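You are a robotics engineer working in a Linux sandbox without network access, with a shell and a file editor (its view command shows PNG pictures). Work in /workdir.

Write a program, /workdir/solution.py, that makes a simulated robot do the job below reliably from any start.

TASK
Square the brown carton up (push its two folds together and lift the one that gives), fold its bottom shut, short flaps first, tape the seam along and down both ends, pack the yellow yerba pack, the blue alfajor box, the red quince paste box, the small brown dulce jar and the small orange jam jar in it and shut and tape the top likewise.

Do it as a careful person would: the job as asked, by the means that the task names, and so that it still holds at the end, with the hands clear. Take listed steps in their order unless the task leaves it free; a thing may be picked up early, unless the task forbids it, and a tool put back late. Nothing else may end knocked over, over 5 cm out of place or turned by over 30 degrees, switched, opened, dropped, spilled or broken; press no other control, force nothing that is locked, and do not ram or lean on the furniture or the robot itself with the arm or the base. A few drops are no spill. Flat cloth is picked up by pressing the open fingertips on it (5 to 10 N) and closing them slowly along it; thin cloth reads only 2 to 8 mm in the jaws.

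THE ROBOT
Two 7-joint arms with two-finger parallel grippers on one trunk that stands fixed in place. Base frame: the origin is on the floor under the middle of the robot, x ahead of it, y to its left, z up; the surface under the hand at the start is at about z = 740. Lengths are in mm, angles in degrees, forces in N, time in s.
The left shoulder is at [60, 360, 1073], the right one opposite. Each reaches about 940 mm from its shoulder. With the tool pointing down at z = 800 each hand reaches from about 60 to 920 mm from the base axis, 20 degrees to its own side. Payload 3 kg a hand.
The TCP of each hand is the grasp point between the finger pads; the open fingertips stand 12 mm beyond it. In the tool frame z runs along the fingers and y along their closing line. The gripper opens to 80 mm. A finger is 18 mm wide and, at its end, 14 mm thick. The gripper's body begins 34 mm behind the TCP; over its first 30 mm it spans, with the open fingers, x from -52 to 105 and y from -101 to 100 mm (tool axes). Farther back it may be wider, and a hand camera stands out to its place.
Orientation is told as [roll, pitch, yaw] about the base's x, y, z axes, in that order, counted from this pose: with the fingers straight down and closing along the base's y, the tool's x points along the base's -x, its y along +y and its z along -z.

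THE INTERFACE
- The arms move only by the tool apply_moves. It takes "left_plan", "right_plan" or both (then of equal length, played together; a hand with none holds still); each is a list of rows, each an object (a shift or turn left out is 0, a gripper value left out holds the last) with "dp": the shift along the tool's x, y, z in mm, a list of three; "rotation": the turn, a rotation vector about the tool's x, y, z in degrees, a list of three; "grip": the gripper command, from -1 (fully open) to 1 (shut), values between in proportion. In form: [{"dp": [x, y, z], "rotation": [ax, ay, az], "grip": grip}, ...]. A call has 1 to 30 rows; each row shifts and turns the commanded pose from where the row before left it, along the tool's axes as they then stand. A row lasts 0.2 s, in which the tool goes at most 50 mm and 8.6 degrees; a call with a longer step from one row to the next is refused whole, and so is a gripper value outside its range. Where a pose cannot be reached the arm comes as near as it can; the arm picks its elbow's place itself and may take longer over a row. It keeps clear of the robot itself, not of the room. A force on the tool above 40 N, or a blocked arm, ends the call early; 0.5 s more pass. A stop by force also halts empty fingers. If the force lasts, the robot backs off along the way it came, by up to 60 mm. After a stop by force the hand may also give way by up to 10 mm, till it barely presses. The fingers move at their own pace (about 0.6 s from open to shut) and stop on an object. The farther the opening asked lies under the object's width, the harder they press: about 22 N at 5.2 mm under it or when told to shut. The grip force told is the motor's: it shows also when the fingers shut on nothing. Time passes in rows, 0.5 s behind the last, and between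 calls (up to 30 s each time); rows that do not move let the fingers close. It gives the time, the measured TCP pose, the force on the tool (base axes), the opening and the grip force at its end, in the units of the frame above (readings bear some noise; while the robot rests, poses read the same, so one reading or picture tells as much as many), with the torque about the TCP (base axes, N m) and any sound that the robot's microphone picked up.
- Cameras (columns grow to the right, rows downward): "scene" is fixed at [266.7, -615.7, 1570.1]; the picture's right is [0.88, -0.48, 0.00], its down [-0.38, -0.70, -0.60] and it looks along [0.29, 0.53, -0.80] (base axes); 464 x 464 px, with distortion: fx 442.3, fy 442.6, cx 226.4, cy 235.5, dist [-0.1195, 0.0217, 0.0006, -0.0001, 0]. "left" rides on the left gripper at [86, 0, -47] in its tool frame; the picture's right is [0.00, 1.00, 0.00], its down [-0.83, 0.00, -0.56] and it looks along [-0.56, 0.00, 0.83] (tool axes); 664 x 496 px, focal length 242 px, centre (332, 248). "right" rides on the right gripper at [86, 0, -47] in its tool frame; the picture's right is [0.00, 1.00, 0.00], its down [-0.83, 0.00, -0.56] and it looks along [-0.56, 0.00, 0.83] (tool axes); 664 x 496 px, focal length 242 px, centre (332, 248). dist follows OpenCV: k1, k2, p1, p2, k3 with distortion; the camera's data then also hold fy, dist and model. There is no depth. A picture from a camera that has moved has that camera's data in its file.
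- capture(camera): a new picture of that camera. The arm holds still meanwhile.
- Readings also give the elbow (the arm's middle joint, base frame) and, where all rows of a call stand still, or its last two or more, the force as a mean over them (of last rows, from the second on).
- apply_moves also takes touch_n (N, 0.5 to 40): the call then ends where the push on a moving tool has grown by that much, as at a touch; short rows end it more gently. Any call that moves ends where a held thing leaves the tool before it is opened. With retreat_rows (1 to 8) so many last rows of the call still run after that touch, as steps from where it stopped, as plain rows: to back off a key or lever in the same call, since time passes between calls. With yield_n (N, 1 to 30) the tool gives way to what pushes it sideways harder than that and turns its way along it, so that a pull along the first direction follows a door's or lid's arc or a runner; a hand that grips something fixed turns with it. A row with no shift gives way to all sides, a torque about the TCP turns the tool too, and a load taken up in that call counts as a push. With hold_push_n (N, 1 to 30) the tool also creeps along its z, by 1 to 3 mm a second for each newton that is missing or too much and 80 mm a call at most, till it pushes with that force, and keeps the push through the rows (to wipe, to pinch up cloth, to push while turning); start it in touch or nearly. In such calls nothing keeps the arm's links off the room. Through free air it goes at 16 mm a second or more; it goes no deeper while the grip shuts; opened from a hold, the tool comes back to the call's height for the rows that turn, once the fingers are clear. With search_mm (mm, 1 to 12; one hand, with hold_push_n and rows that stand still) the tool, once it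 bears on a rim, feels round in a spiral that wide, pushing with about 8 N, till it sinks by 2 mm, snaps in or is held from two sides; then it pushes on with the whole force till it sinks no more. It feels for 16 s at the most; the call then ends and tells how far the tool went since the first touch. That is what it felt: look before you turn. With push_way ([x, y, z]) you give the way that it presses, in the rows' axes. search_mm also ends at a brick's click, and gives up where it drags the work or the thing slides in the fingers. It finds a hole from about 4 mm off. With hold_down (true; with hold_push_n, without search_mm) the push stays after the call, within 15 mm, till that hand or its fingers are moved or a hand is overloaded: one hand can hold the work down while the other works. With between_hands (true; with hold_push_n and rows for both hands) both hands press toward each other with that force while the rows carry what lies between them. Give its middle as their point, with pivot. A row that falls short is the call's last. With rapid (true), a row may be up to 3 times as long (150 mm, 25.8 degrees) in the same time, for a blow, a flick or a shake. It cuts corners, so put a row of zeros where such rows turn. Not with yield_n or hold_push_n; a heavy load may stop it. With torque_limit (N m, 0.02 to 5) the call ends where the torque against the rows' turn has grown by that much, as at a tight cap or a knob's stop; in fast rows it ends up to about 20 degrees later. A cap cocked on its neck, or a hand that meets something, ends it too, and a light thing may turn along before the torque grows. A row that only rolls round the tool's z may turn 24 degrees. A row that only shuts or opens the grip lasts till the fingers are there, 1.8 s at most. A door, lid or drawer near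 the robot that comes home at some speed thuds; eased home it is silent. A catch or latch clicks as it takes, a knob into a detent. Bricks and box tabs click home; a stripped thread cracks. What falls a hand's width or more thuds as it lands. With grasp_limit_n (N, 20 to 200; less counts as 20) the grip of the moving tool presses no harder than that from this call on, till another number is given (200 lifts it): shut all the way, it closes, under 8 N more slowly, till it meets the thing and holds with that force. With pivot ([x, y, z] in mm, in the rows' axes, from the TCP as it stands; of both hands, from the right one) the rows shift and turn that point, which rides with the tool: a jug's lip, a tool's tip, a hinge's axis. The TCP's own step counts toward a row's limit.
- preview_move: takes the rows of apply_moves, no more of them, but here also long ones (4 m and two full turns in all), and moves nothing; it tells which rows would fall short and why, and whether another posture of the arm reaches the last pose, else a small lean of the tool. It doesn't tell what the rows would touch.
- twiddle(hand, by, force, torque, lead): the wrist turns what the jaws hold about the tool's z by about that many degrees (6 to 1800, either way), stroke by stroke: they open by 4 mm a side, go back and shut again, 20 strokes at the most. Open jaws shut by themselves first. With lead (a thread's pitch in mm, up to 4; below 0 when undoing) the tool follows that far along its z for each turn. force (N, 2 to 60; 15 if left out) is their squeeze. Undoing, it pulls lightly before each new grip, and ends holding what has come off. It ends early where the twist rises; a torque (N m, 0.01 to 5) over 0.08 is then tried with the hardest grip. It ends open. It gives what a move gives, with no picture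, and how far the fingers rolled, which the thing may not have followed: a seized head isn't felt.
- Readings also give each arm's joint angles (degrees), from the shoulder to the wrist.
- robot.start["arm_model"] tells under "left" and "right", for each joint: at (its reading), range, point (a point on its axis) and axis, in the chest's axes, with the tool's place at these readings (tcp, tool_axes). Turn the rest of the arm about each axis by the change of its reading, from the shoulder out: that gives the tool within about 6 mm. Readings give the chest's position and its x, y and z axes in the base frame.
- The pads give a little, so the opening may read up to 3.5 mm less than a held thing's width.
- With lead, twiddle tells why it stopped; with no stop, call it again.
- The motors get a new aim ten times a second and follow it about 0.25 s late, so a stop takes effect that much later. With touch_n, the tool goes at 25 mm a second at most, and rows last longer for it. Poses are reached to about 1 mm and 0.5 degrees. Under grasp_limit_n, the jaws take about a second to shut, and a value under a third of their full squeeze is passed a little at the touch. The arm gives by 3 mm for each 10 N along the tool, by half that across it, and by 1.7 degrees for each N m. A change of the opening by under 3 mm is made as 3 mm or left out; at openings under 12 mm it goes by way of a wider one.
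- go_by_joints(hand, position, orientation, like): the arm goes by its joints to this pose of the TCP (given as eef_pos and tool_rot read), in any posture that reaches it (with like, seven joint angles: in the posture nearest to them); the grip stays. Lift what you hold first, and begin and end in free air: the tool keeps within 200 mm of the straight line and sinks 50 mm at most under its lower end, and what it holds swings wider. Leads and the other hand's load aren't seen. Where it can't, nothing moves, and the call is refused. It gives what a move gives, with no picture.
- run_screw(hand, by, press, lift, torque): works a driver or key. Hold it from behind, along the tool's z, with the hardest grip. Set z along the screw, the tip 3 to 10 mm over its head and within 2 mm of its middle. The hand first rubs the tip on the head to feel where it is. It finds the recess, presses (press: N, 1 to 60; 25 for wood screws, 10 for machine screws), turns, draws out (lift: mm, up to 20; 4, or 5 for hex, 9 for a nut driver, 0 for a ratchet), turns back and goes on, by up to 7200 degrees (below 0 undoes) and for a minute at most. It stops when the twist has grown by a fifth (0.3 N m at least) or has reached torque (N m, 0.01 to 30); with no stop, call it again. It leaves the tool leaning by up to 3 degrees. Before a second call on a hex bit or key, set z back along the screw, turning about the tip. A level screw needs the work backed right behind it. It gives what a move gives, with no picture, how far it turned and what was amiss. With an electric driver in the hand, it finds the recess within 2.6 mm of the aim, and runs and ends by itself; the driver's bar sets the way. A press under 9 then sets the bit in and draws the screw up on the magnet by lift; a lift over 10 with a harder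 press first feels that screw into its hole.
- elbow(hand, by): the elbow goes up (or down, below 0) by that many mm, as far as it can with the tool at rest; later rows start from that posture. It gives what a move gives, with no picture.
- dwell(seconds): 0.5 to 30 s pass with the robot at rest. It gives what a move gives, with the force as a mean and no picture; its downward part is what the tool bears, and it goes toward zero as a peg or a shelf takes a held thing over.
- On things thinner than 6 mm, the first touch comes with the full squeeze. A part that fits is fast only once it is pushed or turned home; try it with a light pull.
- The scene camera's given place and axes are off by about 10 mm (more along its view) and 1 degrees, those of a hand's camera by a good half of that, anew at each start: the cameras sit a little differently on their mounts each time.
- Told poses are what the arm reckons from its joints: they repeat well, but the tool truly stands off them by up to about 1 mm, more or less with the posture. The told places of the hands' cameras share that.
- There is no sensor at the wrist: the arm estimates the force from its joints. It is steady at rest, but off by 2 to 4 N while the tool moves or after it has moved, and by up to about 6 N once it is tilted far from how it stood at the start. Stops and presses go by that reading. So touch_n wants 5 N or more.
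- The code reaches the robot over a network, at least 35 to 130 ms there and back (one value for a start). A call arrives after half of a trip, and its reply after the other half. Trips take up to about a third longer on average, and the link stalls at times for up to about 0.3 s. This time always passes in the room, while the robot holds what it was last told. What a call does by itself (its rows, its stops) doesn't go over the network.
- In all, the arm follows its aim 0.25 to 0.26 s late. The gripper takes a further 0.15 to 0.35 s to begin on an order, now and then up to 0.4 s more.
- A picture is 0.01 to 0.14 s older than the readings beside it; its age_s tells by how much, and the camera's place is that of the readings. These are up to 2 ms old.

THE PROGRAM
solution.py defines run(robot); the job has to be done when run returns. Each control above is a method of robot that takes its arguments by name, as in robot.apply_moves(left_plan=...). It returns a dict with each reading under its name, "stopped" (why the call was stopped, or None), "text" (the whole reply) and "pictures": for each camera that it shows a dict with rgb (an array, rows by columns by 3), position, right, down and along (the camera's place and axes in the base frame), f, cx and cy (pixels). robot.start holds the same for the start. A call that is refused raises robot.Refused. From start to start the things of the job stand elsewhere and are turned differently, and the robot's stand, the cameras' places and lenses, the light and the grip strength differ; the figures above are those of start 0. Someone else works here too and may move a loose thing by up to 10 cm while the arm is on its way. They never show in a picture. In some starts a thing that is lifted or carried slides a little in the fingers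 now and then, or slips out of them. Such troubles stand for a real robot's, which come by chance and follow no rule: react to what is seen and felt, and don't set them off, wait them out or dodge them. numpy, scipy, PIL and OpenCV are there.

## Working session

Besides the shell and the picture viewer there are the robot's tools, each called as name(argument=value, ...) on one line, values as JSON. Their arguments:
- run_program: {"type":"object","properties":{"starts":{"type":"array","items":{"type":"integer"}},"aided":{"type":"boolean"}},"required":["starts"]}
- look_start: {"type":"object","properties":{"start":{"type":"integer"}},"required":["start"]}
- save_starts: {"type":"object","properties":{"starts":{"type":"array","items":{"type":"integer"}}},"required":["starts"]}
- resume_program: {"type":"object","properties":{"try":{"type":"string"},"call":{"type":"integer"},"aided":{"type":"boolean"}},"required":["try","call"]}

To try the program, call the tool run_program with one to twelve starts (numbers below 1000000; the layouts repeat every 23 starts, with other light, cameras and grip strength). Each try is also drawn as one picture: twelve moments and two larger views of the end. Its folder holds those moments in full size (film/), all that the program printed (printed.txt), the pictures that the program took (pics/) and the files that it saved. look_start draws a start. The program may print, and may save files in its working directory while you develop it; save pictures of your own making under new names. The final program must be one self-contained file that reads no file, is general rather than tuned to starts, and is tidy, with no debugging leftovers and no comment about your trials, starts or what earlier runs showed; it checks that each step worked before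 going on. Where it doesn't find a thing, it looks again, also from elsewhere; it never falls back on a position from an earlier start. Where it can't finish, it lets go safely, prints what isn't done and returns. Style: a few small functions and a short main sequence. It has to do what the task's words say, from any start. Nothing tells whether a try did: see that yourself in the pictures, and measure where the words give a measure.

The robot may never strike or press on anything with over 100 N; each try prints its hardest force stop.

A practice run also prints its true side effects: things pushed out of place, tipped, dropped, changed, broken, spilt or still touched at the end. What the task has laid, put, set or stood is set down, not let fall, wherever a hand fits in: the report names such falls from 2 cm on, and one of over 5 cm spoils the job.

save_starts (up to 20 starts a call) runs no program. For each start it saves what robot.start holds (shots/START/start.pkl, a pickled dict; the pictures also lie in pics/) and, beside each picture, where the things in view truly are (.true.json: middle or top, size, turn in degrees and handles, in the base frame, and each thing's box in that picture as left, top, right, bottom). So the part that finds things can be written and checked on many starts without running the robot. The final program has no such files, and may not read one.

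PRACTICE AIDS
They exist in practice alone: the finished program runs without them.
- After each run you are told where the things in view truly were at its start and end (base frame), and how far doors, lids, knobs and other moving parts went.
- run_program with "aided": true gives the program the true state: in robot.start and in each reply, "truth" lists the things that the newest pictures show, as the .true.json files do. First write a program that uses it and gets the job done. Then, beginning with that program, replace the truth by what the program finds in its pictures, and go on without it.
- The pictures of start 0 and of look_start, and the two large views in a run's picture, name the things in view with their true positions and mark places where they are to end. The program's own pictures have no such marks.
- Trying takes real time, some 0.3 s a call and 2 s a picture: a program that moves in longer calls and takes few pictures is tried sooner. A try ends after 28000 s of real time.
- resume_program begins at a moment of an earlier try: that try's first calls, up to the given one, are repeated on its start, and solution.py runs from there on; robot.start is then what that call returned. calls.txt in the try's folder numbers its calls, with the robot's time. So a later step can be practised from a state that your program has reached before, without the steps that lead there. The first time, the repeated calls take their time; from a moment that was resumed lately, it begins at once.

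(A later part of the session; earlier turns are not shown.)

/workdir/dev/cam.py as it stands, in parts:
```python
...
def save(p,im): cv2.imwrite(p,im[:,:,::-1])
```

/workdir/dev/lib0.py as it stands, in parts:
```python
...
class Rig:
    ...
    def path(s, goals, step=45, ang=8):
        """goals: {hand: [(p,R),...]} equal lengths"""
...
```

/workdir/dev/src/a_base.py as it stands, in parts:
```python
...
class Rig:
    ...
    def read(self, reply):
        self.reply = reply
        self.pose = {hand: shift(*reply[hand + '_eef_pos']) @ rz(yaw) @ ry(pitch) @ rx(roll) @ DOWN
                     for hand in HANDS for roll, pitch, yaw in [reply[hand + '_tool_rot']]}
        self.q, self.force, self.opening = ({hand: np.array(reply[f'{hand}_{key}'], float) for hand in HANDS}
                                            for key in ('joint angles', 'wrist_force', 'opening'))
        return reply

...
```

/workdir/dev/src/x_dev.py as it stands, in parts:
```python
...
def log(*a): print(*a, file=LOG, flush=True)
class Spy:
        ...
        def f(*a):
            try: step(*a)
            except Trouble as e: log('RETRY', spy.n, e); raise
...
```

```bash
cd /workdir/runs; for d in 07[4-9]* 08[0-8]*; do [ -f $d/log.txt ] && awk -v d=$d '/^STEP/{s=$2} /^RETRY/{ $1="";$2=""; print d, "step", s, substr($0,1,70)}' $d/log.txt; done | sort | uniq -c | awk '{print}' | cut -c1-130 | head -120
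```

```text
      1 074_start0 step 16   stopped in row 6 (right hand): the held thing left the tool; the com
      1 074_start1 step 16   stopped in row 6 (right hand): the held thing left the tool; the com
      3 074_start14 step 6   a place is out of the left arm's reach
      1 074_start14 step 6   stopped in row 5 (right hand): the held thing left the tool; the com
      4 074_start15 step 9   an arm fell short of its aim
      4 074_start16 step 6   a place is out of the left arm's reach
      2 074_start17 step 6   an arm fell short of its aim
      2 074_start17 step 7   a place is out of the left arm's reach
      1 074_start17 step 7   stopped in row 23 (left hand): the force on the tool passed its limi
      1 074_start17 step 7   stopped in row 3 (right hand): the force on the tool passed its limi
      4 074_start18 step 12   a place is out of the left arm's reach
      1 074_start18 step 9   an arm fell short of its aim
      4 074_start19 step 9   an arm fell short of its aim
      4 074_start20 step 9   an arm fell short of its aim
      4 074_start3 step 15   an arm fell short of its aim
      1 074_start3 step 9   an arm fell short of its aim
      1 074_start9 step 1   stopped in row 3 (right hand): the force on the tool passed its limi
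      1 074_start9 step 6   an arm fell short of its aim
      4 074_start9 step 9   an arm fell short of its aim
      4 076_start10 step 7   the carton has not followed the hands
      1 076_start14 step 17   stopped (right hand): the held thing left the tool; the commanded po
      3 076_start14 step 17   the tape gun is not to be found
      4 076_start16 step 6   a place is out of reach
      1 076_start17 step 17   the right arm finds no free way
      3 076_start17 step 17   the tape gun is not to be found
      1 076_start17 step 7   the carton has not followed the hands
      4 076_start18 step 3   a short bottom flap has not stayed down
      4 076_start21 step 7   the carton has not followed the hands
      4 076_start22 step 12   the fingers have missed the alfajor box
      4 076_start3 step 7   the carton has not followed the hands
      2 078_start1 step 13   an arm fell short of its aim
      1 078_start1 step 14   the dulce jar is not where it was seen
      1 078_start10 step 6   stopped in row 7 (right hand): the held thing left the tool; the com
      4 078_start17 step 17   the right arm finds no free way
      2 078_start18 step 13   a place is out of reach
      1 078_start18 step 13   an arm fell short of its aim
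      1 078_start18 step 13   stopped in row 4 (left hand): the force on the tool passed its limit
      1 078_start21 step 12   stopped in row 6 (left hand): the force on the tool passed its limit
      4 078_start22 step 14   the dulce jar is not where it was seen
      1 079_start23 step 17   the tape does not run along the seam and down both ends
      1 079_start23 step 6   a place is out of reach
      4 079_start24 step 6   the tape does not run along the seam and down both ends
      1 079_start25 step 12   stopped in row 6 (left hand): the held thing left the tool; the comm
      1 079_start25 step 13   stopped in row 4 (left hand): the held thing left the tool; the comm
      1 079_start35 step 17   stopped in row 5 (right hand): the held thing left the tool; the com
      1 079_start40 step 1   stopped in row 6 (right hand): the force on the tool passed its limi
      4 079_start40 step 16   an arm fell short of its aim
      4 079_start7 step 5   stopped in row 13 (left hand): the force on the tool passed its limi
      1 082_start32 step 1   stopped in row 2 (right hand): the force on the tool passed its limi
      1 082_start43 step 12   stopped in row 4 (left hand): the held thing left the tool; the comm
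      5 082_start59 step 6   a place is out of reach
      1 082_start59 step 6   stopped in row 16 (right hand): the held thing left the tool; the co
      1 082_start7 step 14   stopped in row 22 (left hand): the force on the tool changed by as m
      5 082_start7 step 14   stopped in row 23 (left hand): the force on the tool changed by as m
      1 084_start28 step 14   stopped in row 5 (left hand): the held thing left the tool; the comm
      6 084_start39 step 14   stopped in row 22 (left hand): the force on the tool changed by as m
      1 084_start44 step 14   stopped in row 21 (left hand): the force on the tool changed by as m
      5 084_start44 step 14   stopped in row 22 (left hand): the force on the tool changed by as m
      1 084_start64 step 13   stopped in row 11 (left hand): the force on the tool changed by as m
      1 084_start64 step 17   stopped in row 5 (right hand): the held thing left the tool; the com
      1 086_start39 step 14   stopped in row 21 (left hand): the force on the tool changed by as m
      5 086_start39 step 14   stopped in row 22 (left hand): the force on the tool changed by as m
      3 087_start39 step 12   the fingers have missed the alfajor box
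      6 088_start27 step 14   stopped in row 22 (left hand): the force on the tool changed by as m
      2 088_start44 step 14   stopped in row 22 (left hand): the force on the tool changed by as m
      6 088_start44 step 16   a place is out of reach
      1 088_start46 step 12   stopped in row 5 (left hand): the held thing left the tool; the comm
      6 088_start47 step 17   a place is out of reach
      6 088_start49 step 17   a place is out of reach
      1 088_start56 step 17   stopped in row 5 (right hand): the held thing left the tool; the com
      3 088_start56 step 6   no tape holds the flaps along the seam and down both ends
      1 088_start66 step 12   stopped in row 2 (left hand): the arm was blocked (hand on something
      1 088_start82 step 14   stopped in row 22 (left hand): the force on the tool changed by as m
      2 088_start82 step 17   a place is out of reach
      4 088_start82 step 17   the tape gun is not to be found
```

```bash
cd /workdir/runs; grep -v '^ ' 088_start56/log.txt | sed -n '/STEP 6/,/STEP 7/p' | cut -c1-150 | grep -v '^G' | head -70; ls 088_start56 | head -40
```

```text
STEP 6 tape the bottom 242
F 247 tape gun [ 573. -655.    9.]  [0.87] err [ 0.6 -0.5] 0.3 
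R [0.62]
L 0 3.0
F 300 carton [ 564. -214.   25.] [88. 88. 82. 85.] [0.77] err [-1.4 -1.3] -0.2 Bb90 Bf90 Bl90 Br90 Tb-1 Tf1 Tl0 Tr-0 w88
V tape_shares [1.0, 0.21, 0.5]
V tape_shares [1.0, 0.21, 0.57]
V tape_shares [1.0, 0.21, 0.57]
RETRY 316 no tape holds the flaps along the seam and down both ends
F 330 carton [ 564. -214.   25.] [88. 88. 82. 84.] [0.77] err [-1.3 -1.2] -0.2 Bb90 Bf90 Bl90 Br90 Tb0 Tf1 Tl0 Tr-0 w88
F 336 carton [ 564. -214.   25.] [88. 88. 82. 84.] [0.77] err [-1.5 -1.2] -0.2 Bb90 Bf90 Bl90 Br90 Tb0 Tf1 Tl0 Tr-0 w88
V tape_shares [1.0, 0.21, 0.5]
V tape_shares [1.0, 0.21, 0.57]
V tape_shares [1.0, 0.21, 0.57]
F 358 tape gun [ 578. -653.    9.]  [0.87] err [ 0.9 -0.8] -0.3 
R [0.52]
L 5 0
L 0 2.8
F 413 carton [ 564. -214.   25.] [88. 88. 82. 84.] [0.76] err [-1.1 -1.1] -0.3 Bb90 Bf90 Bl90 Br90 Tb1 Tf1 Tl0 Tr-0 w88
V tape_shares [1.0, 0.21, 0.5]
V tape_shares [1.0, 0.21, 0.57]
V tape_shares [1.0, 0.21, 0.57]
RETRY 429 no tape holds the flaps along the seam and down both ends
F 443 carton [ 564. -214.   25.] [89. 88. 80. 85.] [0.76] err [-1.6 -1.3] -0.3 Bb90 Bf90 Bl90 Br90 Tb1 Tf1 Tl0 Tr-0 w88
F 449 carton [ 564. -214.   25.] [89. 88. 82. 85.] [0.77] err [-1.4 -1.2] -0.4 Bb90 Bf90 Bl90 Br90 Tb1 Tf1 Tl0 Tr-0 w88
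V tape_shares [1.0, 0.21, 0.5]
V tape_shares [1.0, 0.21, 0.5]
V tape_shares [1.0, 0.21, 0.5]
F 471 tape gun [ 583. -653.   10.]  [0.87] err [ 1. -1.] -0.5 
R [0.53]
L 5 0
L 10 0
L 0 5.0
F 529 carton [ 565. -214.   26.] [88. 88. 81. 84.] [0.77] err [-1.7 -1.7] -0.5 Bb90 Bf90 Bl90 Br90 Tb1 Tf0 Tl0 Tr-0 w88
V tape_shares [1.0, 0.21, 1.0]
V tape_shares [1.0, 0.21, 1.0]
V tape_shares [1.0, 0.21, 1.0]
RETRY 545 no tape holds the flaps along the seam and down both ends
F 559 carton [ 564. -214.   25.] [88. 88. 80. 84.] [0.78] err [-1.2 -1.9] -0.4 Bb90 Bf90 Bl90 Br90 Tb1 Tf0 Tl0 Tr-0 w88
F 565 carton [ 562. -215.   25.] [89. 88. 79. 84.] [0.79] err [ 0.8 -2.1] -0.4 Bb90 Bf90 Bl90 Br90 Tb1 Tf0 Tl0 Tr-0 w88
V tape_shares [1.0, 0.14, 1.0]
V tape_shares [1.0, 0.14, 1.0]
V tape_shares [1.0, 0.14, 1.0]
F 586 tape gun [ 587. -652.   10.]  [0.92] err [ 0.8 -0.8] -0.6 
R [0.51]
L 5 0
L 10 0
L 0 5.2
F 644 carton [ 565. -214.   26.] [89. 88. 82. 85.] [0.79] err [-1.5 -1.9] -0.6 Bb90 Bf90 Bl90 Br90 Tb1 Tf0 Tl0 Tr-0 w88
V tape_shares [1.0, 1.0, 1.0]
DONE 6 fmax 13
STEP 7 set it straight 644
calls.txt
film
film.png
log.txt
npics.txt
pics
printed.txt
records.pkl
solution.py
state0.pkl
state1.pkl
state10.pkl
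state11.pkl
state12.pkl
state13.pkl
state14.pkl
state15.pkl
state16.pkl
state17.pkl
state2.pkl
state3.pkl
state4.pkl
state5.pkl
state6.pkl
state7.pkl
state8.pkl
state9.pkl
```

```bash
cd /workdir/runs/088_start56; ls pics | grep png | sed -n '40,75p' | tr '\n' ' '; grep -n capture calls.txt | awk '{print NR": "$1}' | sed -n '45,80p' | tr '\n' ' '; echo; sed -n '/STEP 6/,/RETRY/p' log.txt | cut -c1-170 | sed -n 1,90p
```

```text
118_left.png 119_right.png 126_left.png 127_right.png 141_left.png 142_right.png 150_left.png 151_right.png 172_left.png 173_right.png 184_left.png 185_right.png 210_left.png 211_right.png 221_left.png 222_right.png 238_left.png 239_right.png 244_left.png 245_right.png 256_left.png 257_right.png 265_left.png 266_right.png 277_left.png 278_right.png 283_right.png 297_left.png 298_right.png 304_right.png 306_right.png 322_right.png 340_left.png 341_right.png 347_left.png 348_right.png 45: 241:241 46: 242:242 47: 247:247 48: 260:260 49: 261:261 50: 266:266 51: 268:268 52: 282:282 53: 299:299 54: 300:300 55: 306:306 56: 307:307 57: 315:315 58: 316:316 59: 329:329 60: 330:330 61: 335:335 62: 336:336 63: 342:342 64: 343:343 65: 351:351 66: 352:352 67: 358:358 68: 370:370 69: 371:371 70: 376:376 71: 379:379 72: 381:381 73: 395:395 74: 412:412 75: 413:413 76: 419:419 77: 420:420 78: 428:428 79: 429:429 80: 442:442 
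STEP 6 tape the bottom 242
  243 apply [-13,-21,-2,143,17,58,-94] r [0,0,-2] [0,1,1] 79.7 55.0 
  244 go_by right [0,1,0] [-1,2,2] 79.7 55.0 
  245 go_by right [0,1,-2] [0,0,0] 79.7 55.0 
  246 apply [-73,22,40,122,-21,42,-28] r [0,1,-2] [0,0,0] 79.7 55.0 
F 247 tape gun [ 573. -655.    9.]  [0.87] err [ 0.6 -0.5] 0.3 
  248 apply [-70,40,30,127,-25,7,-32] r [0,0,-2] [0,0,2] 79.7 55.0 
  249 apply [-70,40,29,127,-25,7,-32] r [0,-1,-2] [1,0,1] 79.7 22.1 
  250 apply [-80,32,44,121,-18,23,-36] r [-1,1,-2] [0,1,-3] 79.7 22.1 
  251 apply [27,23,1,89,16,66,-88] l [-1,1,-2] [0,1,-3] 79.7 22.1 
  252 apply [-36,52,48,54,32,112,77] r [0,0,0] [-1,1,-3] 79.7 22.1 
  253 go_by left [0,1,-1] [0,1,-4] 79.7 22.1 
  254 go_by left [1,1,-2] [-1,1,-4] 79.7 22.1 
  255 go_by left [-2,1,-3] [0,0,-4] 79.7 22.1 
  256 go_by left [0,1,-3] [0,0,-3] 79.7 22.1 
  257 go_by left [0,0,-2] [0,0,-3] 79.7 22.1 
  258 go_by left [1,2,-1] [-1,1,-3] 79.7 22.1 
  259 apply [51,40,7,67,-5,73,83] l [2,2,-1] [-1,1,-3] 79.7 22.1 
R [0.62]
  262 apply [51,41,6,70,-5,69,83] l [-1,0,-3] [-1,1,-3] 79.7 22.1 
  263 apply [51,44,6,73,-5,63,83] l [-2,1,13] [-1,1,-3] 78.1 22.1 
  264 apply [-24,55,47,67,31,89,72] r [-2,1,12] [0,1,-1] 77.9 22.1 
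  265 apply [-30,47,49,77,35,89,70] r [-2,0,11] [3,3,-3] 77.9 23.4  heard: rip
G 266 [0.3 3.3 0.2] [ 1.7 -3.9 -2.1] grip 19.3
  267 apply [-32,44,50,78,36,90,72] r [-2,1,10] [-2,2,-3] 78.2 22.1  heard: rip
G 268 [2.6 0.  0.2] [ 2.6  0.1 -1.1] grip 19.7
  269 apply [-32,44,49,78,36,90,72] r [-2,1,0] [-2,3,0] 79.5 22.1 stopped in row 10 (right hand): the force on the tool changed by as much as was asked; the commanded pos
L 0 3.0
  270 apply [51,44,6,73,-5,63,83] l [1,0,11] [-2,3,-2] 79.7 22.1 
  271 apply [-42,32,52,96,42,90,64] r [0,2,11] [0,4,6] 79.7 22.1  heard: rip, rip
  272 apply [44,5,6,119,-1,56,76] l [0,-1,-2] [-1,4,6] 79.7 22.1 
  273 apply [-69,-20,41,148,59,116,-18] r [-1,1,-2] [0,1,4] 79.7 22.6  heard: rip, rip, rip
  274 apply [-69,-20,38,153,56,116,-30] r [-1,1,-2] [-1,2,2] 79.7 22.6  heard: rip
  275 apply [43,53,3,55,-2,72,71] l [-2,3,-1] [-2,1,2] 79.7 22.6 
  276 apply [43,54,3,56,-2,70,72] l [0,4,11] [-1,2,1] 79.8 22.6 
  277 apply [-73,-16,35,158,49,113,-47] r [0,3,11] [-1,2,-3] 79.8 22.1 
  278 apply [-71,-7,38,156,51,105,-46] r [1,3,10] [-6,-1,-2] 79.8 24.6 
  279 apply [-67,-14,41,150,56,108,-20] r [0,3,10] [-2,2,-3] 79.8 24.8  heard: snap
  280 apply [-70,-30,33,150,50,127,-17] r [0,3,9] [0,1,-4] 79.8 24.6 
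  281 apply [42,33,3,79,-2,68,71] l [-1,0,-1] [-1,0,-3] 79.7 24.6 
G 282 [ 4.3 -5.6  2.4] [ 2.1  7.6 -2.5] grip 20.3
  283 apply [-66,28,32,122,0,22,-49] r [-2,0,0] [0,0,-2] 79.7 22.9 
  284 apply [-64,35,27,129,-2,7,-50] r [-3,0,-1] [0,1,-2] 79.7 22.9 
  285 apply [-62,38,26,128,-2,5,-50] r [0,1,-1] [0,1,-3] 79.7 22.9 stopped in row 8 (right hand): the force on the tool changed by as much as was asked; the commanded pos
  286 apply [-62,38,25,128,-2,6,-50] r [-1,0,-1] [0,1,1] 79.7 33.0 
  287 apply [-62,38,25,128,-2,6,-50] r [-1,0,-2] [-1,2,0] 79.7 22.1 
  288 apply [-62,38,25,128,-2,6,-50] r [-1,0,-2] [0,2,1] 79.7 57.0 
  289 apply [-66,27,31,122,1,21,-49] r [-1,0,-1] [0,1,1] 79.7 57.0 
  290 apply [42,33,3,79,-2,68,71] [-66,27,31,122,1,21,-49] lr [-1,0,-1] [0,2,1] 79.7 80.0 
  291 go_by left [0,1,-3] [0,2,2] 79.7 80.0 
  292 go_by left [-1,-1,0] [0,2,1] 79.7 80.0 
  293 go_by left [0,1,-3] [0,2,2] 79.7 80.0 
  294 go_by left [0,1,-2] [0,2,1] 79.7 80.0 
  295 go_by left [-2,-1,-3] [-1,1,2] 79.7 80.0 
  296 go_by right [0,0,-4] [-1,1,1] 79.7 80.0 
  297 go_by right [1,-2,0] [0,1,0] 79.7 80.0 
  298 apply [27,23,2,90,16,66,-88] [-13,-21,-2,143,17,57,-94] lr [0,-2,0] [0,1,0] 79.7 80.0 
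F 300 carton [ 564. -214.   25.] [88. 88. 82. 85.] [0.77] err [-1.4 -1.3] -0.2 Bb90 Bf90 Bl90 Br90 Tb-1 Tf1 Tl0 Tr-0 w88
V tape_shares [1.0, 0.21, 0.5]
  301 apply [27,23,2,90,16,66,-88] [-13,-21,-2,143,17,57,-94] lr [0,-2,0] [0,1,0] 79.7 80.0 
  302 go_by left [-2,1,-2] [0,1,0] 79.7 80.0 
  303 go_by right [0,-2,-2] [-1,1,1] 79.7 80.0 
  304 go_by right [0,-1,-3] [0,2,1] 79.7 80.0 
  305 apply [27,41,1,60,14,81,-100] [-55,-72,45,162,57,82,-79] lr [0,-1,-3] [0,1,1] 79.7 80.0 
V tape_shares [1.0, 0.21, 0.57]
  308 apply [27,41,1,60,14,81,-100] [-55,-72,45,162,57,82,-79] lr [0,-1,-3] [0,1,1] 79.7 80.0 
  309 go_by left [2,0,-2] [0,2,1] 79.7 80.0 
  310 go_by left [0,-1,-1] [0,2,0] 79.7 80.0 
  311 go_by right [1,0,-3] [0,2,-1] 79.7 80.0 
  312 go_by right [0,1,-3] [1,1,0] 79.7 80.0 
  313 go_by right [0,-1,-2] [1,1,0] 79.7 80.0 
  314 apply [30,4,2,118,16,50,-62] [-74,1,61,120,15,66,-115] lr [0,0,-2] [1,0,0] 79.7 80.0 
V tape_shares [1.0, 0.21, 0.57]
RETRY 316 no tape holds the flaps along the seam and down both ends
```

```bash
cd /workdir/runs/088_start56; python3 - <<'E'
from PIL import Image
import glob
fs=sorted(glob.glob('pics/*.png'))
print(len(fs), [f[5:-4] for f in fs[:40]])
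E
```

```text
173 ['000_left', '000_right', '000_scene', '007_left', '008_right', '019_left', '020_right', '030_left', '031_right', '042_left', '043_right', '051_left', '052_right', '058_left', '059_right', '070_left', '071_right', '079_left', '080_right', '094_left', '095_right', '1001_left', '1002_right', '1028_left', '1029_right', '1035_right', '103_left', '104_right', '1053_left', '1054_right', '1060_right', '1064_right', '1076_left', '1077_right', '1083_right', '1085_right', '1099_right', '1116_left', '1117_right', '118_left']
```

```bash
cd /workdir/runs/088_start56; python3 - <<'E'
from PIL import Image
import glob
fs=sorted(glob.glob('pics/*.png'), key=lambda f:int(f[5:].split('_')[0]))
k=fs.index('pics/340_left.png'); sel=fs[k:k+6]; print(sel)
W=Image.new('RGB',(664*3,496*2))
for i,f in enumerate(sel): W.paste(Image.open(f),(664*(i//2),496*(i%2)))
W.save('/tmp/v.png')
E
```

```text
['pics/340_left.png', 'pics/341_right.png', 'pics/347_left.png', 'pics/348_right.png', 'pics/357_left.png', 'pics/358_right.png']
```

View /tmp/v.png

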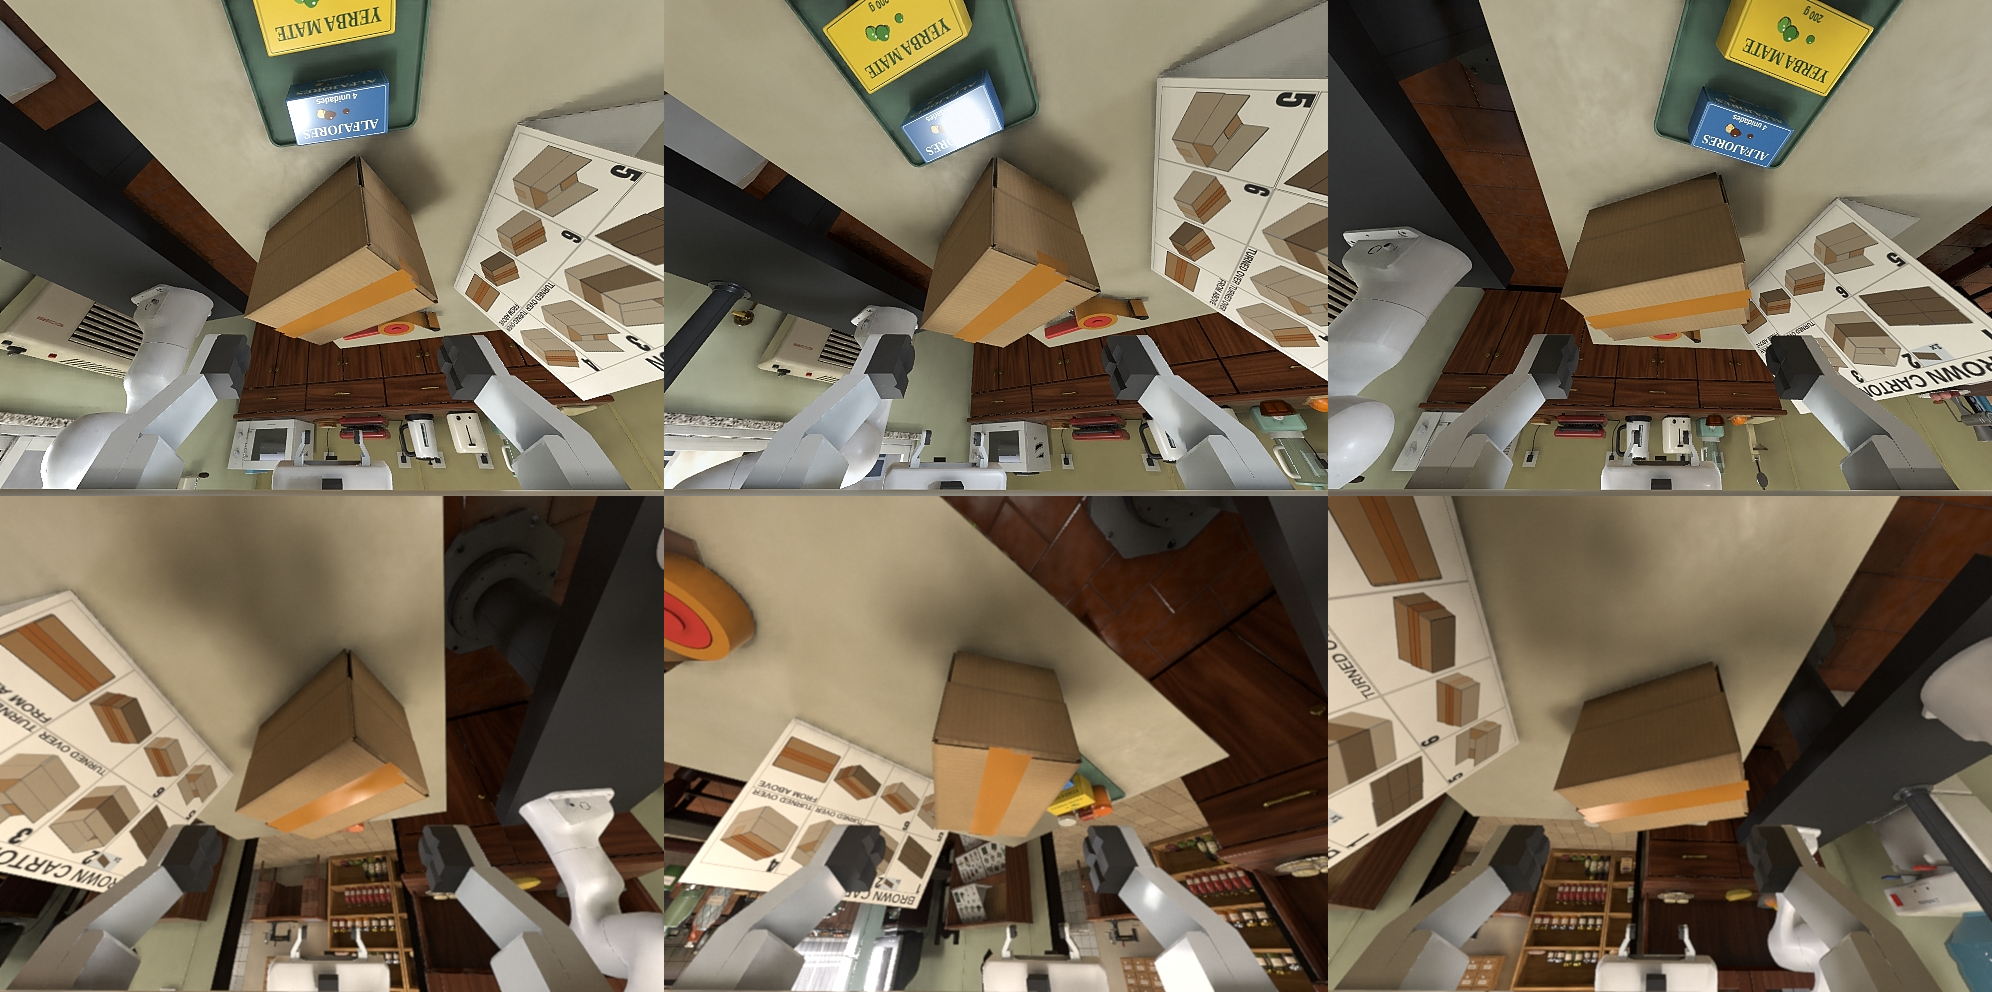

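```bash
cd /workdir/runs; cat > /workdir/dev/tp.py <<'E'
import re,glob,sys,os,numpy as np
for d in sorted(sum([glob.glob(f'/workdir/runs/{p}') for p in sys.argv[1:]],[])):
    if not os.path.exists(d+'/log.txt'): continue
    L=open(d+'/log.txt').read().splitlines(); out=[]
    for i,l in enumerate(L):
        if l.startswith('L 0 '):
            def F(l):
                m=re.findall(r'\[(-?\d+),(-?\d+),(-?\d+)\] ',l); return np.array(m[-1],float), l.split(']')[-1].split()[1]
            calls=[x for x in L[i-12:i] if x.startswith('  ') and ' apply' in x]
            after=[x for x in L[i:i+16] if x.startswith('  ') and ' apply' in x]
            if len(after)<10: continue
            far=F(calls[-3]); near=F(after[8]); cut=F(after[9])
            sh=[x for x in L[i:i+90] if 'tape_shares' in x][:1]
            g=[x for x in L[i-8:i] if x.startswith('G')][-1].split()[-1]
            out.append(f"g{g} L{l.split()[2]} far{np.hypot(*far[0][:2]):.0f}/{far[1]} near{np.hypot(*near[0][:2]):.0f}/{near[1]} {sh[0][14:].replace(' ','') if sh else ''}")
    print(os.path.basename(d).replace('_start',' '),' | '.join(out))
E
python3 /workdir/dev/tp.py '082_*' '084_*' '088_*'
```

```text
082 23 g21.4 L1.2 far2/22.9 near8/24.8 [1.0,1.0,1.0] | g20.3 L2.5 far2/23.3 near9/24.8 [1.0,1.0,1.0]
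082 24 g41.1 L-1.2 far5/22.1 near13/23.8 [1.0,1.0,1.0] | g40.8 L0.2 far5/22.4 near12/23.8 [1.0,1.0,1.0]
082 26 g45.1 L-0.8 far5/22.6 near15/22.6 [1.0,1.0,1.0] | g45.1 L0.3 far5/22.6 near16/22.9 [1.0,1.0,1.0]
082 32 g36.2 L-0.3 far8/22.3 near9/23.9 [1.0,1.0,1.0] | g36.2 L0.5 far8/22.5 near7/24.4 [1.0,1.0,1.0]
082 38 g28.1 L0.7 far4/23.2 near7/23.6 [1.0,1.0,1.0] | g28.5 L1.0 far4/23.2 near8/24.4 [1.0,1.0,1.0]
082 40 g42.0 L-1.0 far7/22.4 near12/23.8 [1.0,1.0,1.0] | g41.4 L0.3 far6/22.4 near10/24.0 [1.0,1.0,1.0]
082 42 g40.3 L0.0 far5/22.5 near9/23.2 [1.0,1.0,1.0] | g40.2 L2.0 far7/22.8 near8/24.0 [1.0,1.0,1.0]
082 43 g39.9 L0.5 far8/22.8 near9/22.6 [1.0,1.0,1.0] | g39.7 L1.0 far8/22.6 near7/23.6 [1.0,1.0,1.0]
082 48 g23.9 L-0.8 far6/22.7 near6/25.0 [1.0,1.0,1.0] | g24.2 L1.5 far6/23.0 near3/24.7 [1.0,1.0,1.0]
082 58 g33.4 L-1.2 far7/22.6 near8/23.6 [1.0,1.0,1.0] | g33.1 L-0.2 far7/22.7 near8/24.4 [1.0,1.0,1.0]
082 59 
082 7 g43.7 L1.7 far6/22.4 near9/22.1 [1.0,1.0,1.0]
084 27 g36.9 L0.3 far6/22.7 near13/23.1 [1.0,1.0,1.0] | g37.4 L2.2 far4/22.9 near14/23.3 [1.0,1.0,1.0]
084 28 g24.3 L-0.7 far5/22.6 near6/25.1 [1.0,1.0,1.0] | g23.3 L1.2 far7/23.1 near4/24.4 [1.0,1.0,1.0]
084 29 g30.9 L-2.0 far7/22.8 near6/23.5 [1.0,1.0,1.0] | g30.6 L-0.5 far8/22.8 near6/24.1 [1.0,1.0,1.0]
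084 31 g35.3 L-1.2 far8/22.8 near14/23.8 [1.0,1.0,1.0] | g34.9 L0.3 far5/22.6 near12/23.9 [1.0,1.0,1.0]
084 33 g28.0 L0.3 far4/22.7 near8/24.3 [1.0,1.0,1.0] | g28.3 L1.5 far3/22.9 near9/24.3 [1.0,1.0,1.0]
084 34 g33.6 L-1.7 far5/22.3 near8/23.9 [1.0,1.0,1.0] | g33.2 L0.5 far5/22.9 near8/24.1 [1.0,1.0,1.0]
084 37 g31.6 L-0.7 far2/22.5 near12/24.2 [1.0,1.0,1.0] | g31.7 L0.2 far4/22.5 near10/24.6 [1.0,1.0,1.0]
084 39 g28.9 L3.0 far9/22.9 near5/23.7 [1.0,1.0,1.0]
084 44 g44.2 L-1.7 far8/22.4 near12/24.0 [1.0,1.0,1.0]
084 45 g23.9 L-0.5 far5/22.8 near6/24.8 [1.0,1.0,1.0] | g23.6 L0.7 far4/23.0 near6/24.6 [1.0,1.0,1.0]
084 64 g24.4 L-1.5 far8/23.0 near5/24.3 [1.0,1.0,1.0] | g24.0 L-0.5 far8/22.9 near7/25.0 [1.0,1.0,1.0]
084 7 g44.4 L1.8 far7/22.4 near9/22.1 [1.0,1.0,1.0] | g44.0 L1.7 far7/22.4 near12/23.5 [1.0,1.0,1.0]
088 27 g36.6 L-0.2 far5/22.7 near14/23.5 [1.0,1.0,1.0]
088 32 g36.6 L-1.7 far8/22.3 near9/24.2 [1.0,1.0,1.0] | g36.3 L0.2 far8/22.5 near8/24.2 [1.0,1.0,1.0]
088 39 g29.2 L1.8 far9/22.9 near6/23.7 [1.0,1.0,1.0] | g28.9 L3.2 far11/23.1 near7/23.9 [1.0,1.0,1.0]
088 44 g44.1 L-2.2 far6/22.2 near12/23.3 [1.0,1.0,1.0]
088 46 g34.9 L-0.3 far6/22.4 near9/23.8 [1.0,1.0,1.0] | g35.0 L0.3 far6/22.4 near10/24.1 [1.0,1.0,1.0]
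088 47 g29.5 L-1.2 far5/22.6 near10/24.7 [1.0,1.0,1.0]
088 49 g28.3 L1.2 far4/22.9 near8/23.7 [1.0,1.0,1.0]
088 56 g19.7 L3.0 far4/23.4 near6/24.6 [1.0,0.21,0.5] | g20.0 L2.8 far5/23.4 near6/25.4 [1.0,0.21,0.5] | g19.8 L5.0 far4/23.8 near4/25.3 [1.0,0.21,1.0] | g20.3 L5.2 far4/24.0 near6/25.1 [1.0,1.0,1.0] | g19.8 L3.5 far5/23.4 near6/24.6 [1.0,1.0,0.79]
088 63 g25.7 L1.2 far5/23.1 near6/24.1 [1.0,1.0,1.0] | g26.3 L2.8 far6/23.1 near6/24.1 [1.0,1.0,1.0]
088 65 g41.2 L-1.0 far8/22.6 near9/23.0 [1.0,1.0,1.0] | g41.2 L0.3 far9/22.7 near10/23.5 [1.0,1.0,1.0]
088 66 g23.0 L2.0 far8/23.4 near6/23.9 [1.0,1.0,1.0] | g23.3 L2.2 far4/22.8 near6/25.3 [1.0,1.0,1.0]
088 82 g44.1 L-1.2 far9/22.5 near9/22.9 [1.0,1.0,1.0]
```

```bash
cd /workdir/runs; sed -n '/STEP 17/,$p' 088_start82/log.txt | grep -v go_by | cut -c1-190 | head -70; cat 088_start82/printed.txt | tail -12; grep -n "alfajor box'" ../dev/bak082/e_plans.py
```

```text
STEP 17 tape the top 579
  580 apply [-7,-14,-4,137,17,56,-90] r [-1,2,0] [0,1,0] 80.0 55.0 
  583 apply [-14,23,-15,115,8,43,-33] r [0,2,1] [1,1,0] 80.0 55.0 
F 584 tape gun [ 637. -630.   -0.]  [0.85] err [-0.5 -0.3] 0.1 
  585 apply [-32,38,6,120,36,7,-62] r [-1,2,0] [2,2,2] 80.0 55.0 
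  586 apply [-31,38,6,120,36,8,-62] r [-1,2,0] [0,0,2] 80.0 22.0 
  587 apply [-25,28,-3,115,27,23,-51] r [-1,2,0] [0,1,-7] 80.0 22.0 
  588 apply [18,29,10,81,11,69,-88] l [-1,2,0] [0,1,-6] 80.0 22.0 
RETRY 588 a place is out of reach
  589 dwell  [-1,2,0] [0,1,-6] 80.0 22.0 
  590 apply [18,29,10,81,11,69,-88] l [-1,2,0] [0,1,-6] 80.0 22.0 
  591 apply [17,29,10,79,11,72,-87] l [0,0,0] [0,1,-6] 80.0 22.0 
  592 apply [17,29,10,79,11,72,-87] l [0,0,1] [0,1,-6] 80.0 22.0 
  593 apply [-22,13,-8,111,17,40,-42] r [-1,0,1] [1,1,-6] 80.0 22.0 
  594 apply [-24,21,-6,115,22,29,-47] r [-1,0,1] [1,0,0] 80.0 0.0 stopped in row 5 (right hand): the held thing left the tool; the commanded pose is now the measured one heard: thud
TROUBLE ['stopped in row 5 (right hand): the held thing left the tool; the commanded pose is now the measured one'] [ 17.  29.  10.  79.  11.  72. -87.] [-24.  21.  -6. 115.  22.  29. -47.] 
  595 apply [17,29,10,79,11,72,-87] l [-2,1,0] [0,1,0] 80.0 0.0 
  596 apply [-16,-14,4,137,19,56,-92] r [0,2,0] [1,1,0] 80.0 0.0 
  598 apply [18,29,10,82,11,69,-88] l [-1,2,0] [1,1,0] 80.0 0.0 
F 600 carton [ 601. -196.   27.] [43. 52. 82. 83.] [0.8] err [ 2.  -0.4] 0.3 Bb90 Bf90 Bl90 Br90 Tb51 Tf42 Tl89 Tr89 w88
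  601 apply [18,29,10,82,11,69,-88] l [-1,2,0] [1,1,0] 80.0 0.0 
RETRY 601 a place is out of reach
  602 dwell  [-1,2,0] [1,1,0] 80.0 0.0 
  603 apply [18,29,10,82,11,69,-88] l [-1,2,0] [1,1,-1] 80.0 0.0 
  604 apply [17,28,10,80,11,71,-88] l [-1,0,0] [0,1,0] 80.0 0.0 
  605 apply [-16,-14,4,137,19,56,-92] r [-1,0,0] [1,1,-1] 80.0 35.0 
  606 apply [-16,-14,4,137,19,56,-92] r [-1,0,0] [1,1,-1] 80.0 45.0 
  607 apply [-16,-16,4,136,19,60,-92] r [-1,0,0] [1,1,-1] 80.0 45.0 
  608 apply [17,28,10,80,11,71,-88] l [-1,0,0] [1,1,-1] 80.0 45.0 
  609 apply [-16,-16,4,136,19,60,-92] r [-1,0,0] [1,1,-1] 80.0 45.0 
  610 apply [17,28,10,80,11,71,-88] [-16,-16,4,136,19,60,-92] lr [-1,0,0] [1,1,-1] 80.0 80.0 
  613 apply [17,29,10,81,11,69,-88] [-11,-14,0,137,18,56,-91] lr [-1,2,0] [1,0,0] 80.0 80.0 
F 615 carton [ 600. -197.   27.] [43. 51. 82. 84.] [0.78] err [ 2.8 -0.2] 0.4 Bb90 Bf90 Bl90 Br90 Tb51 Tf42 Tl89 Tr89 w88
  616 apply [-11,-14,0,137,18,56,-91] r [-1,2,0] [1,0,1] 80.0 55.0 
  619 apply [-14,23,-15,115,9,43,-34] r [0,2,0] [0,2,0] 80.0 55.0 
  621 apply [-14,23,-15,115,9,43,-34] r [0,2,0] [0,1,0] 80.0 80.0 
  623 apply [-23,14,-8,101,2,64,-61] r [0,2,0] [0,0,-1] 80.0 80.0 
  625 apply [-23,14,-8,101,2,64,-61] r [0,2,0] [0,0,-1] 80.0 80.0 
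  628 apply [-2,11,-24,108,5,63,2] r [-1,2,1] [1,1,0] 80.0 80.0 
  634 apply [9,-12,9,114,6,93,17] [11,-16,-3,118,1,94,8] lr [-1,1,1] [2,1,-1] 80.0 80.0 
  644 apply [26,8,-1,96,0,76,95] [1,-8,-16,118,-13,68,-99] lr [-1,1,0] [0,1,-1] 80.0 80.0 
  653 apply [13,20,1,84,3,90,14] [-21,10,-2,98,-6,85,-22] lr [-1,2,0] [0,1,0] 80.0 80.0 
  663 apply [11,-3,-3,112,-10,73,-79] [12,-6,4,113,0,73,86] lr [-1,-1,0] [1,0,0] 80.0 80.0 
  671 apply [22,5,9,104,1,62,-10] [7,-8,-10,119,2,57,-13] lr [0,2,-1] [0,2,0] 80.0 80.0 
  677 apply [27,-22,2,140,1,52,-1] [3,-31,4,147,6,54,-16] lr [0,1,0] [2,1,0] 80.0 80.0 
F 679 tape gun [ 637. -630.   -0.]  [0.0, 0.17, 0.09, 0.21, 0.0, 0.14, 0.28, 0.13] err [-46.4 -98.4] -88.9 age20 
RETRY 679 the tape gun is not to be found
  680 dwell  [0,1,0] [2,0,0] 80.0 80.0 
  681 apply [27,-22,2,140,1,52,-1] l [0,1,0] [2,1,0] 80.0 80.0 
  682 apply [27,-23,2,138,1,55,-1] l [-2,1,1] [2,0,0] 80.0 80.0 
  683 apply [3,-31,4,147,6,54,-16] r [-2,1,0] [2,0,0] 80.0 80.0 
  684 apply [3,-32,4,146,6,57,-16] r [-1,1,0] [0,-1,-2] 80.0 80.0 
  685 apply [27,-23,2,138,1,55,-1] l [-2,1,0] [0,0,-2] 80.0 80.0 
  686 apply [3,-32,4,146,6,57,-16] r [-2,1,0] [0,0,-2] 80.0 80.0 
  687 apply [27,-23,2,138,1,55,-1] [3,-32,4,146,6,57,-16] lr [-2,1,0] [0,0,-2] 80.0 80.0 
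  694 apply [17,29,10,82,11,69,-87] [-11,-15,0,138,18,56,-91] lr [-1,2,1] [0,2,0] 80.0 80.0 
F 696 carton [ 601. -196.   27.] [43. 51. 83. 83.] [0.79] err [ 2.2 -0.2] 0.5 Bb90 Bf90 Bl90 Br90 Tb51 Tf42 Tl89 Tr89 w88
  697 apply [-11,-15,0,138,18,56,-91] r [-2,2,1] [0,2,0] 80.0 55.0 
  700 apply [-14,23,-15,115,9,43,-34] r [-1,1,0] [1,2,0] 80.0 55.0 
  702 apply [-14,23,-15,115,9,43,-34] r [-1,1,0] [1,2,0] 80.0 80.0 
  704 apply [-21,15,-9,101,3,65,-61] r [-1,2,0] [1,1,0] 80.0 80.0 
  706 apply [-21,15,-9,101,3,65,-61] r [-1,2,0] [1,1,0] 80.0 80.0 
  709 apply [-2,11,-24,108,4,63,2] r [-1,2,0] [0,1,-1] 80.0 80.0 
  715 apply [12,-12,6,114,6,93,17] [11,-16,-3,118,1,94,8] lr [-2,0,1] [1,1,-1] 80.0 80.0 
  725 apply [25,8,0,96,0,76,95] [0,-8,-14,118,-13,68,-100] lr [-2,0,0] [0,0,-1] 80.0 80.0 
  734 apply [12,20,2,84,3,90,14] [-21,10,-3,98,-5,85,-22] lr [-1,1,0] [0,1,0] 80.0 80.0 
  744 apply [9,-3,-2,112,-10,72,-79] [10,-6,6,113,0,73,86] lr [-1,1,1] [0,-1,-1] 80.0 80.0 
  752 apply [20,5,10,104,1,62,-10] [6,-8,-9,119,2,58,-14] lr [0,2,1] [1,2,-1] 80.0 80.0 
  758 apply [28,-22,2,140,1,52,-1] [3,-31,5,147,6,54,-16] lr [-1,3,1] [1,0,0] 80.0 80.0 
F 760 tape gun [ 637. -630.   -0.]  [0.0, 0.16, 0.04, 0.22, 0.0, 0.13, 0.19, 0.14] err [-46.4 -98.4] -88.9 age20 
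Trying to pack the dulce jar: stopped in row 22 (left hand): the force on the tool changed by as much as was asked; the commanded pose now lies on the row's line, as far along as the tool got.
Trying to tape the top: a place is out of reach.
Letting go: stopped in row 5 (right hand): the held thing left the tool; the commanded pose is now the measured one.
Trying to tape the top: a place is out of reach.
Trying to tape the top: the tape gun is not to be found.
Trying to tape the top: the tape gun is not to be found.
Trying to tape the top: the tape gun is not to be found.
Trying to tape the top: the tape gun is not to be found.
failed at tape the top 930 Trouble('gave up')
186:           'alfajor box': ((24, 10), BOX_HOLDS, ((-24, 52, -10), (14, 46, 0)), 70),
```

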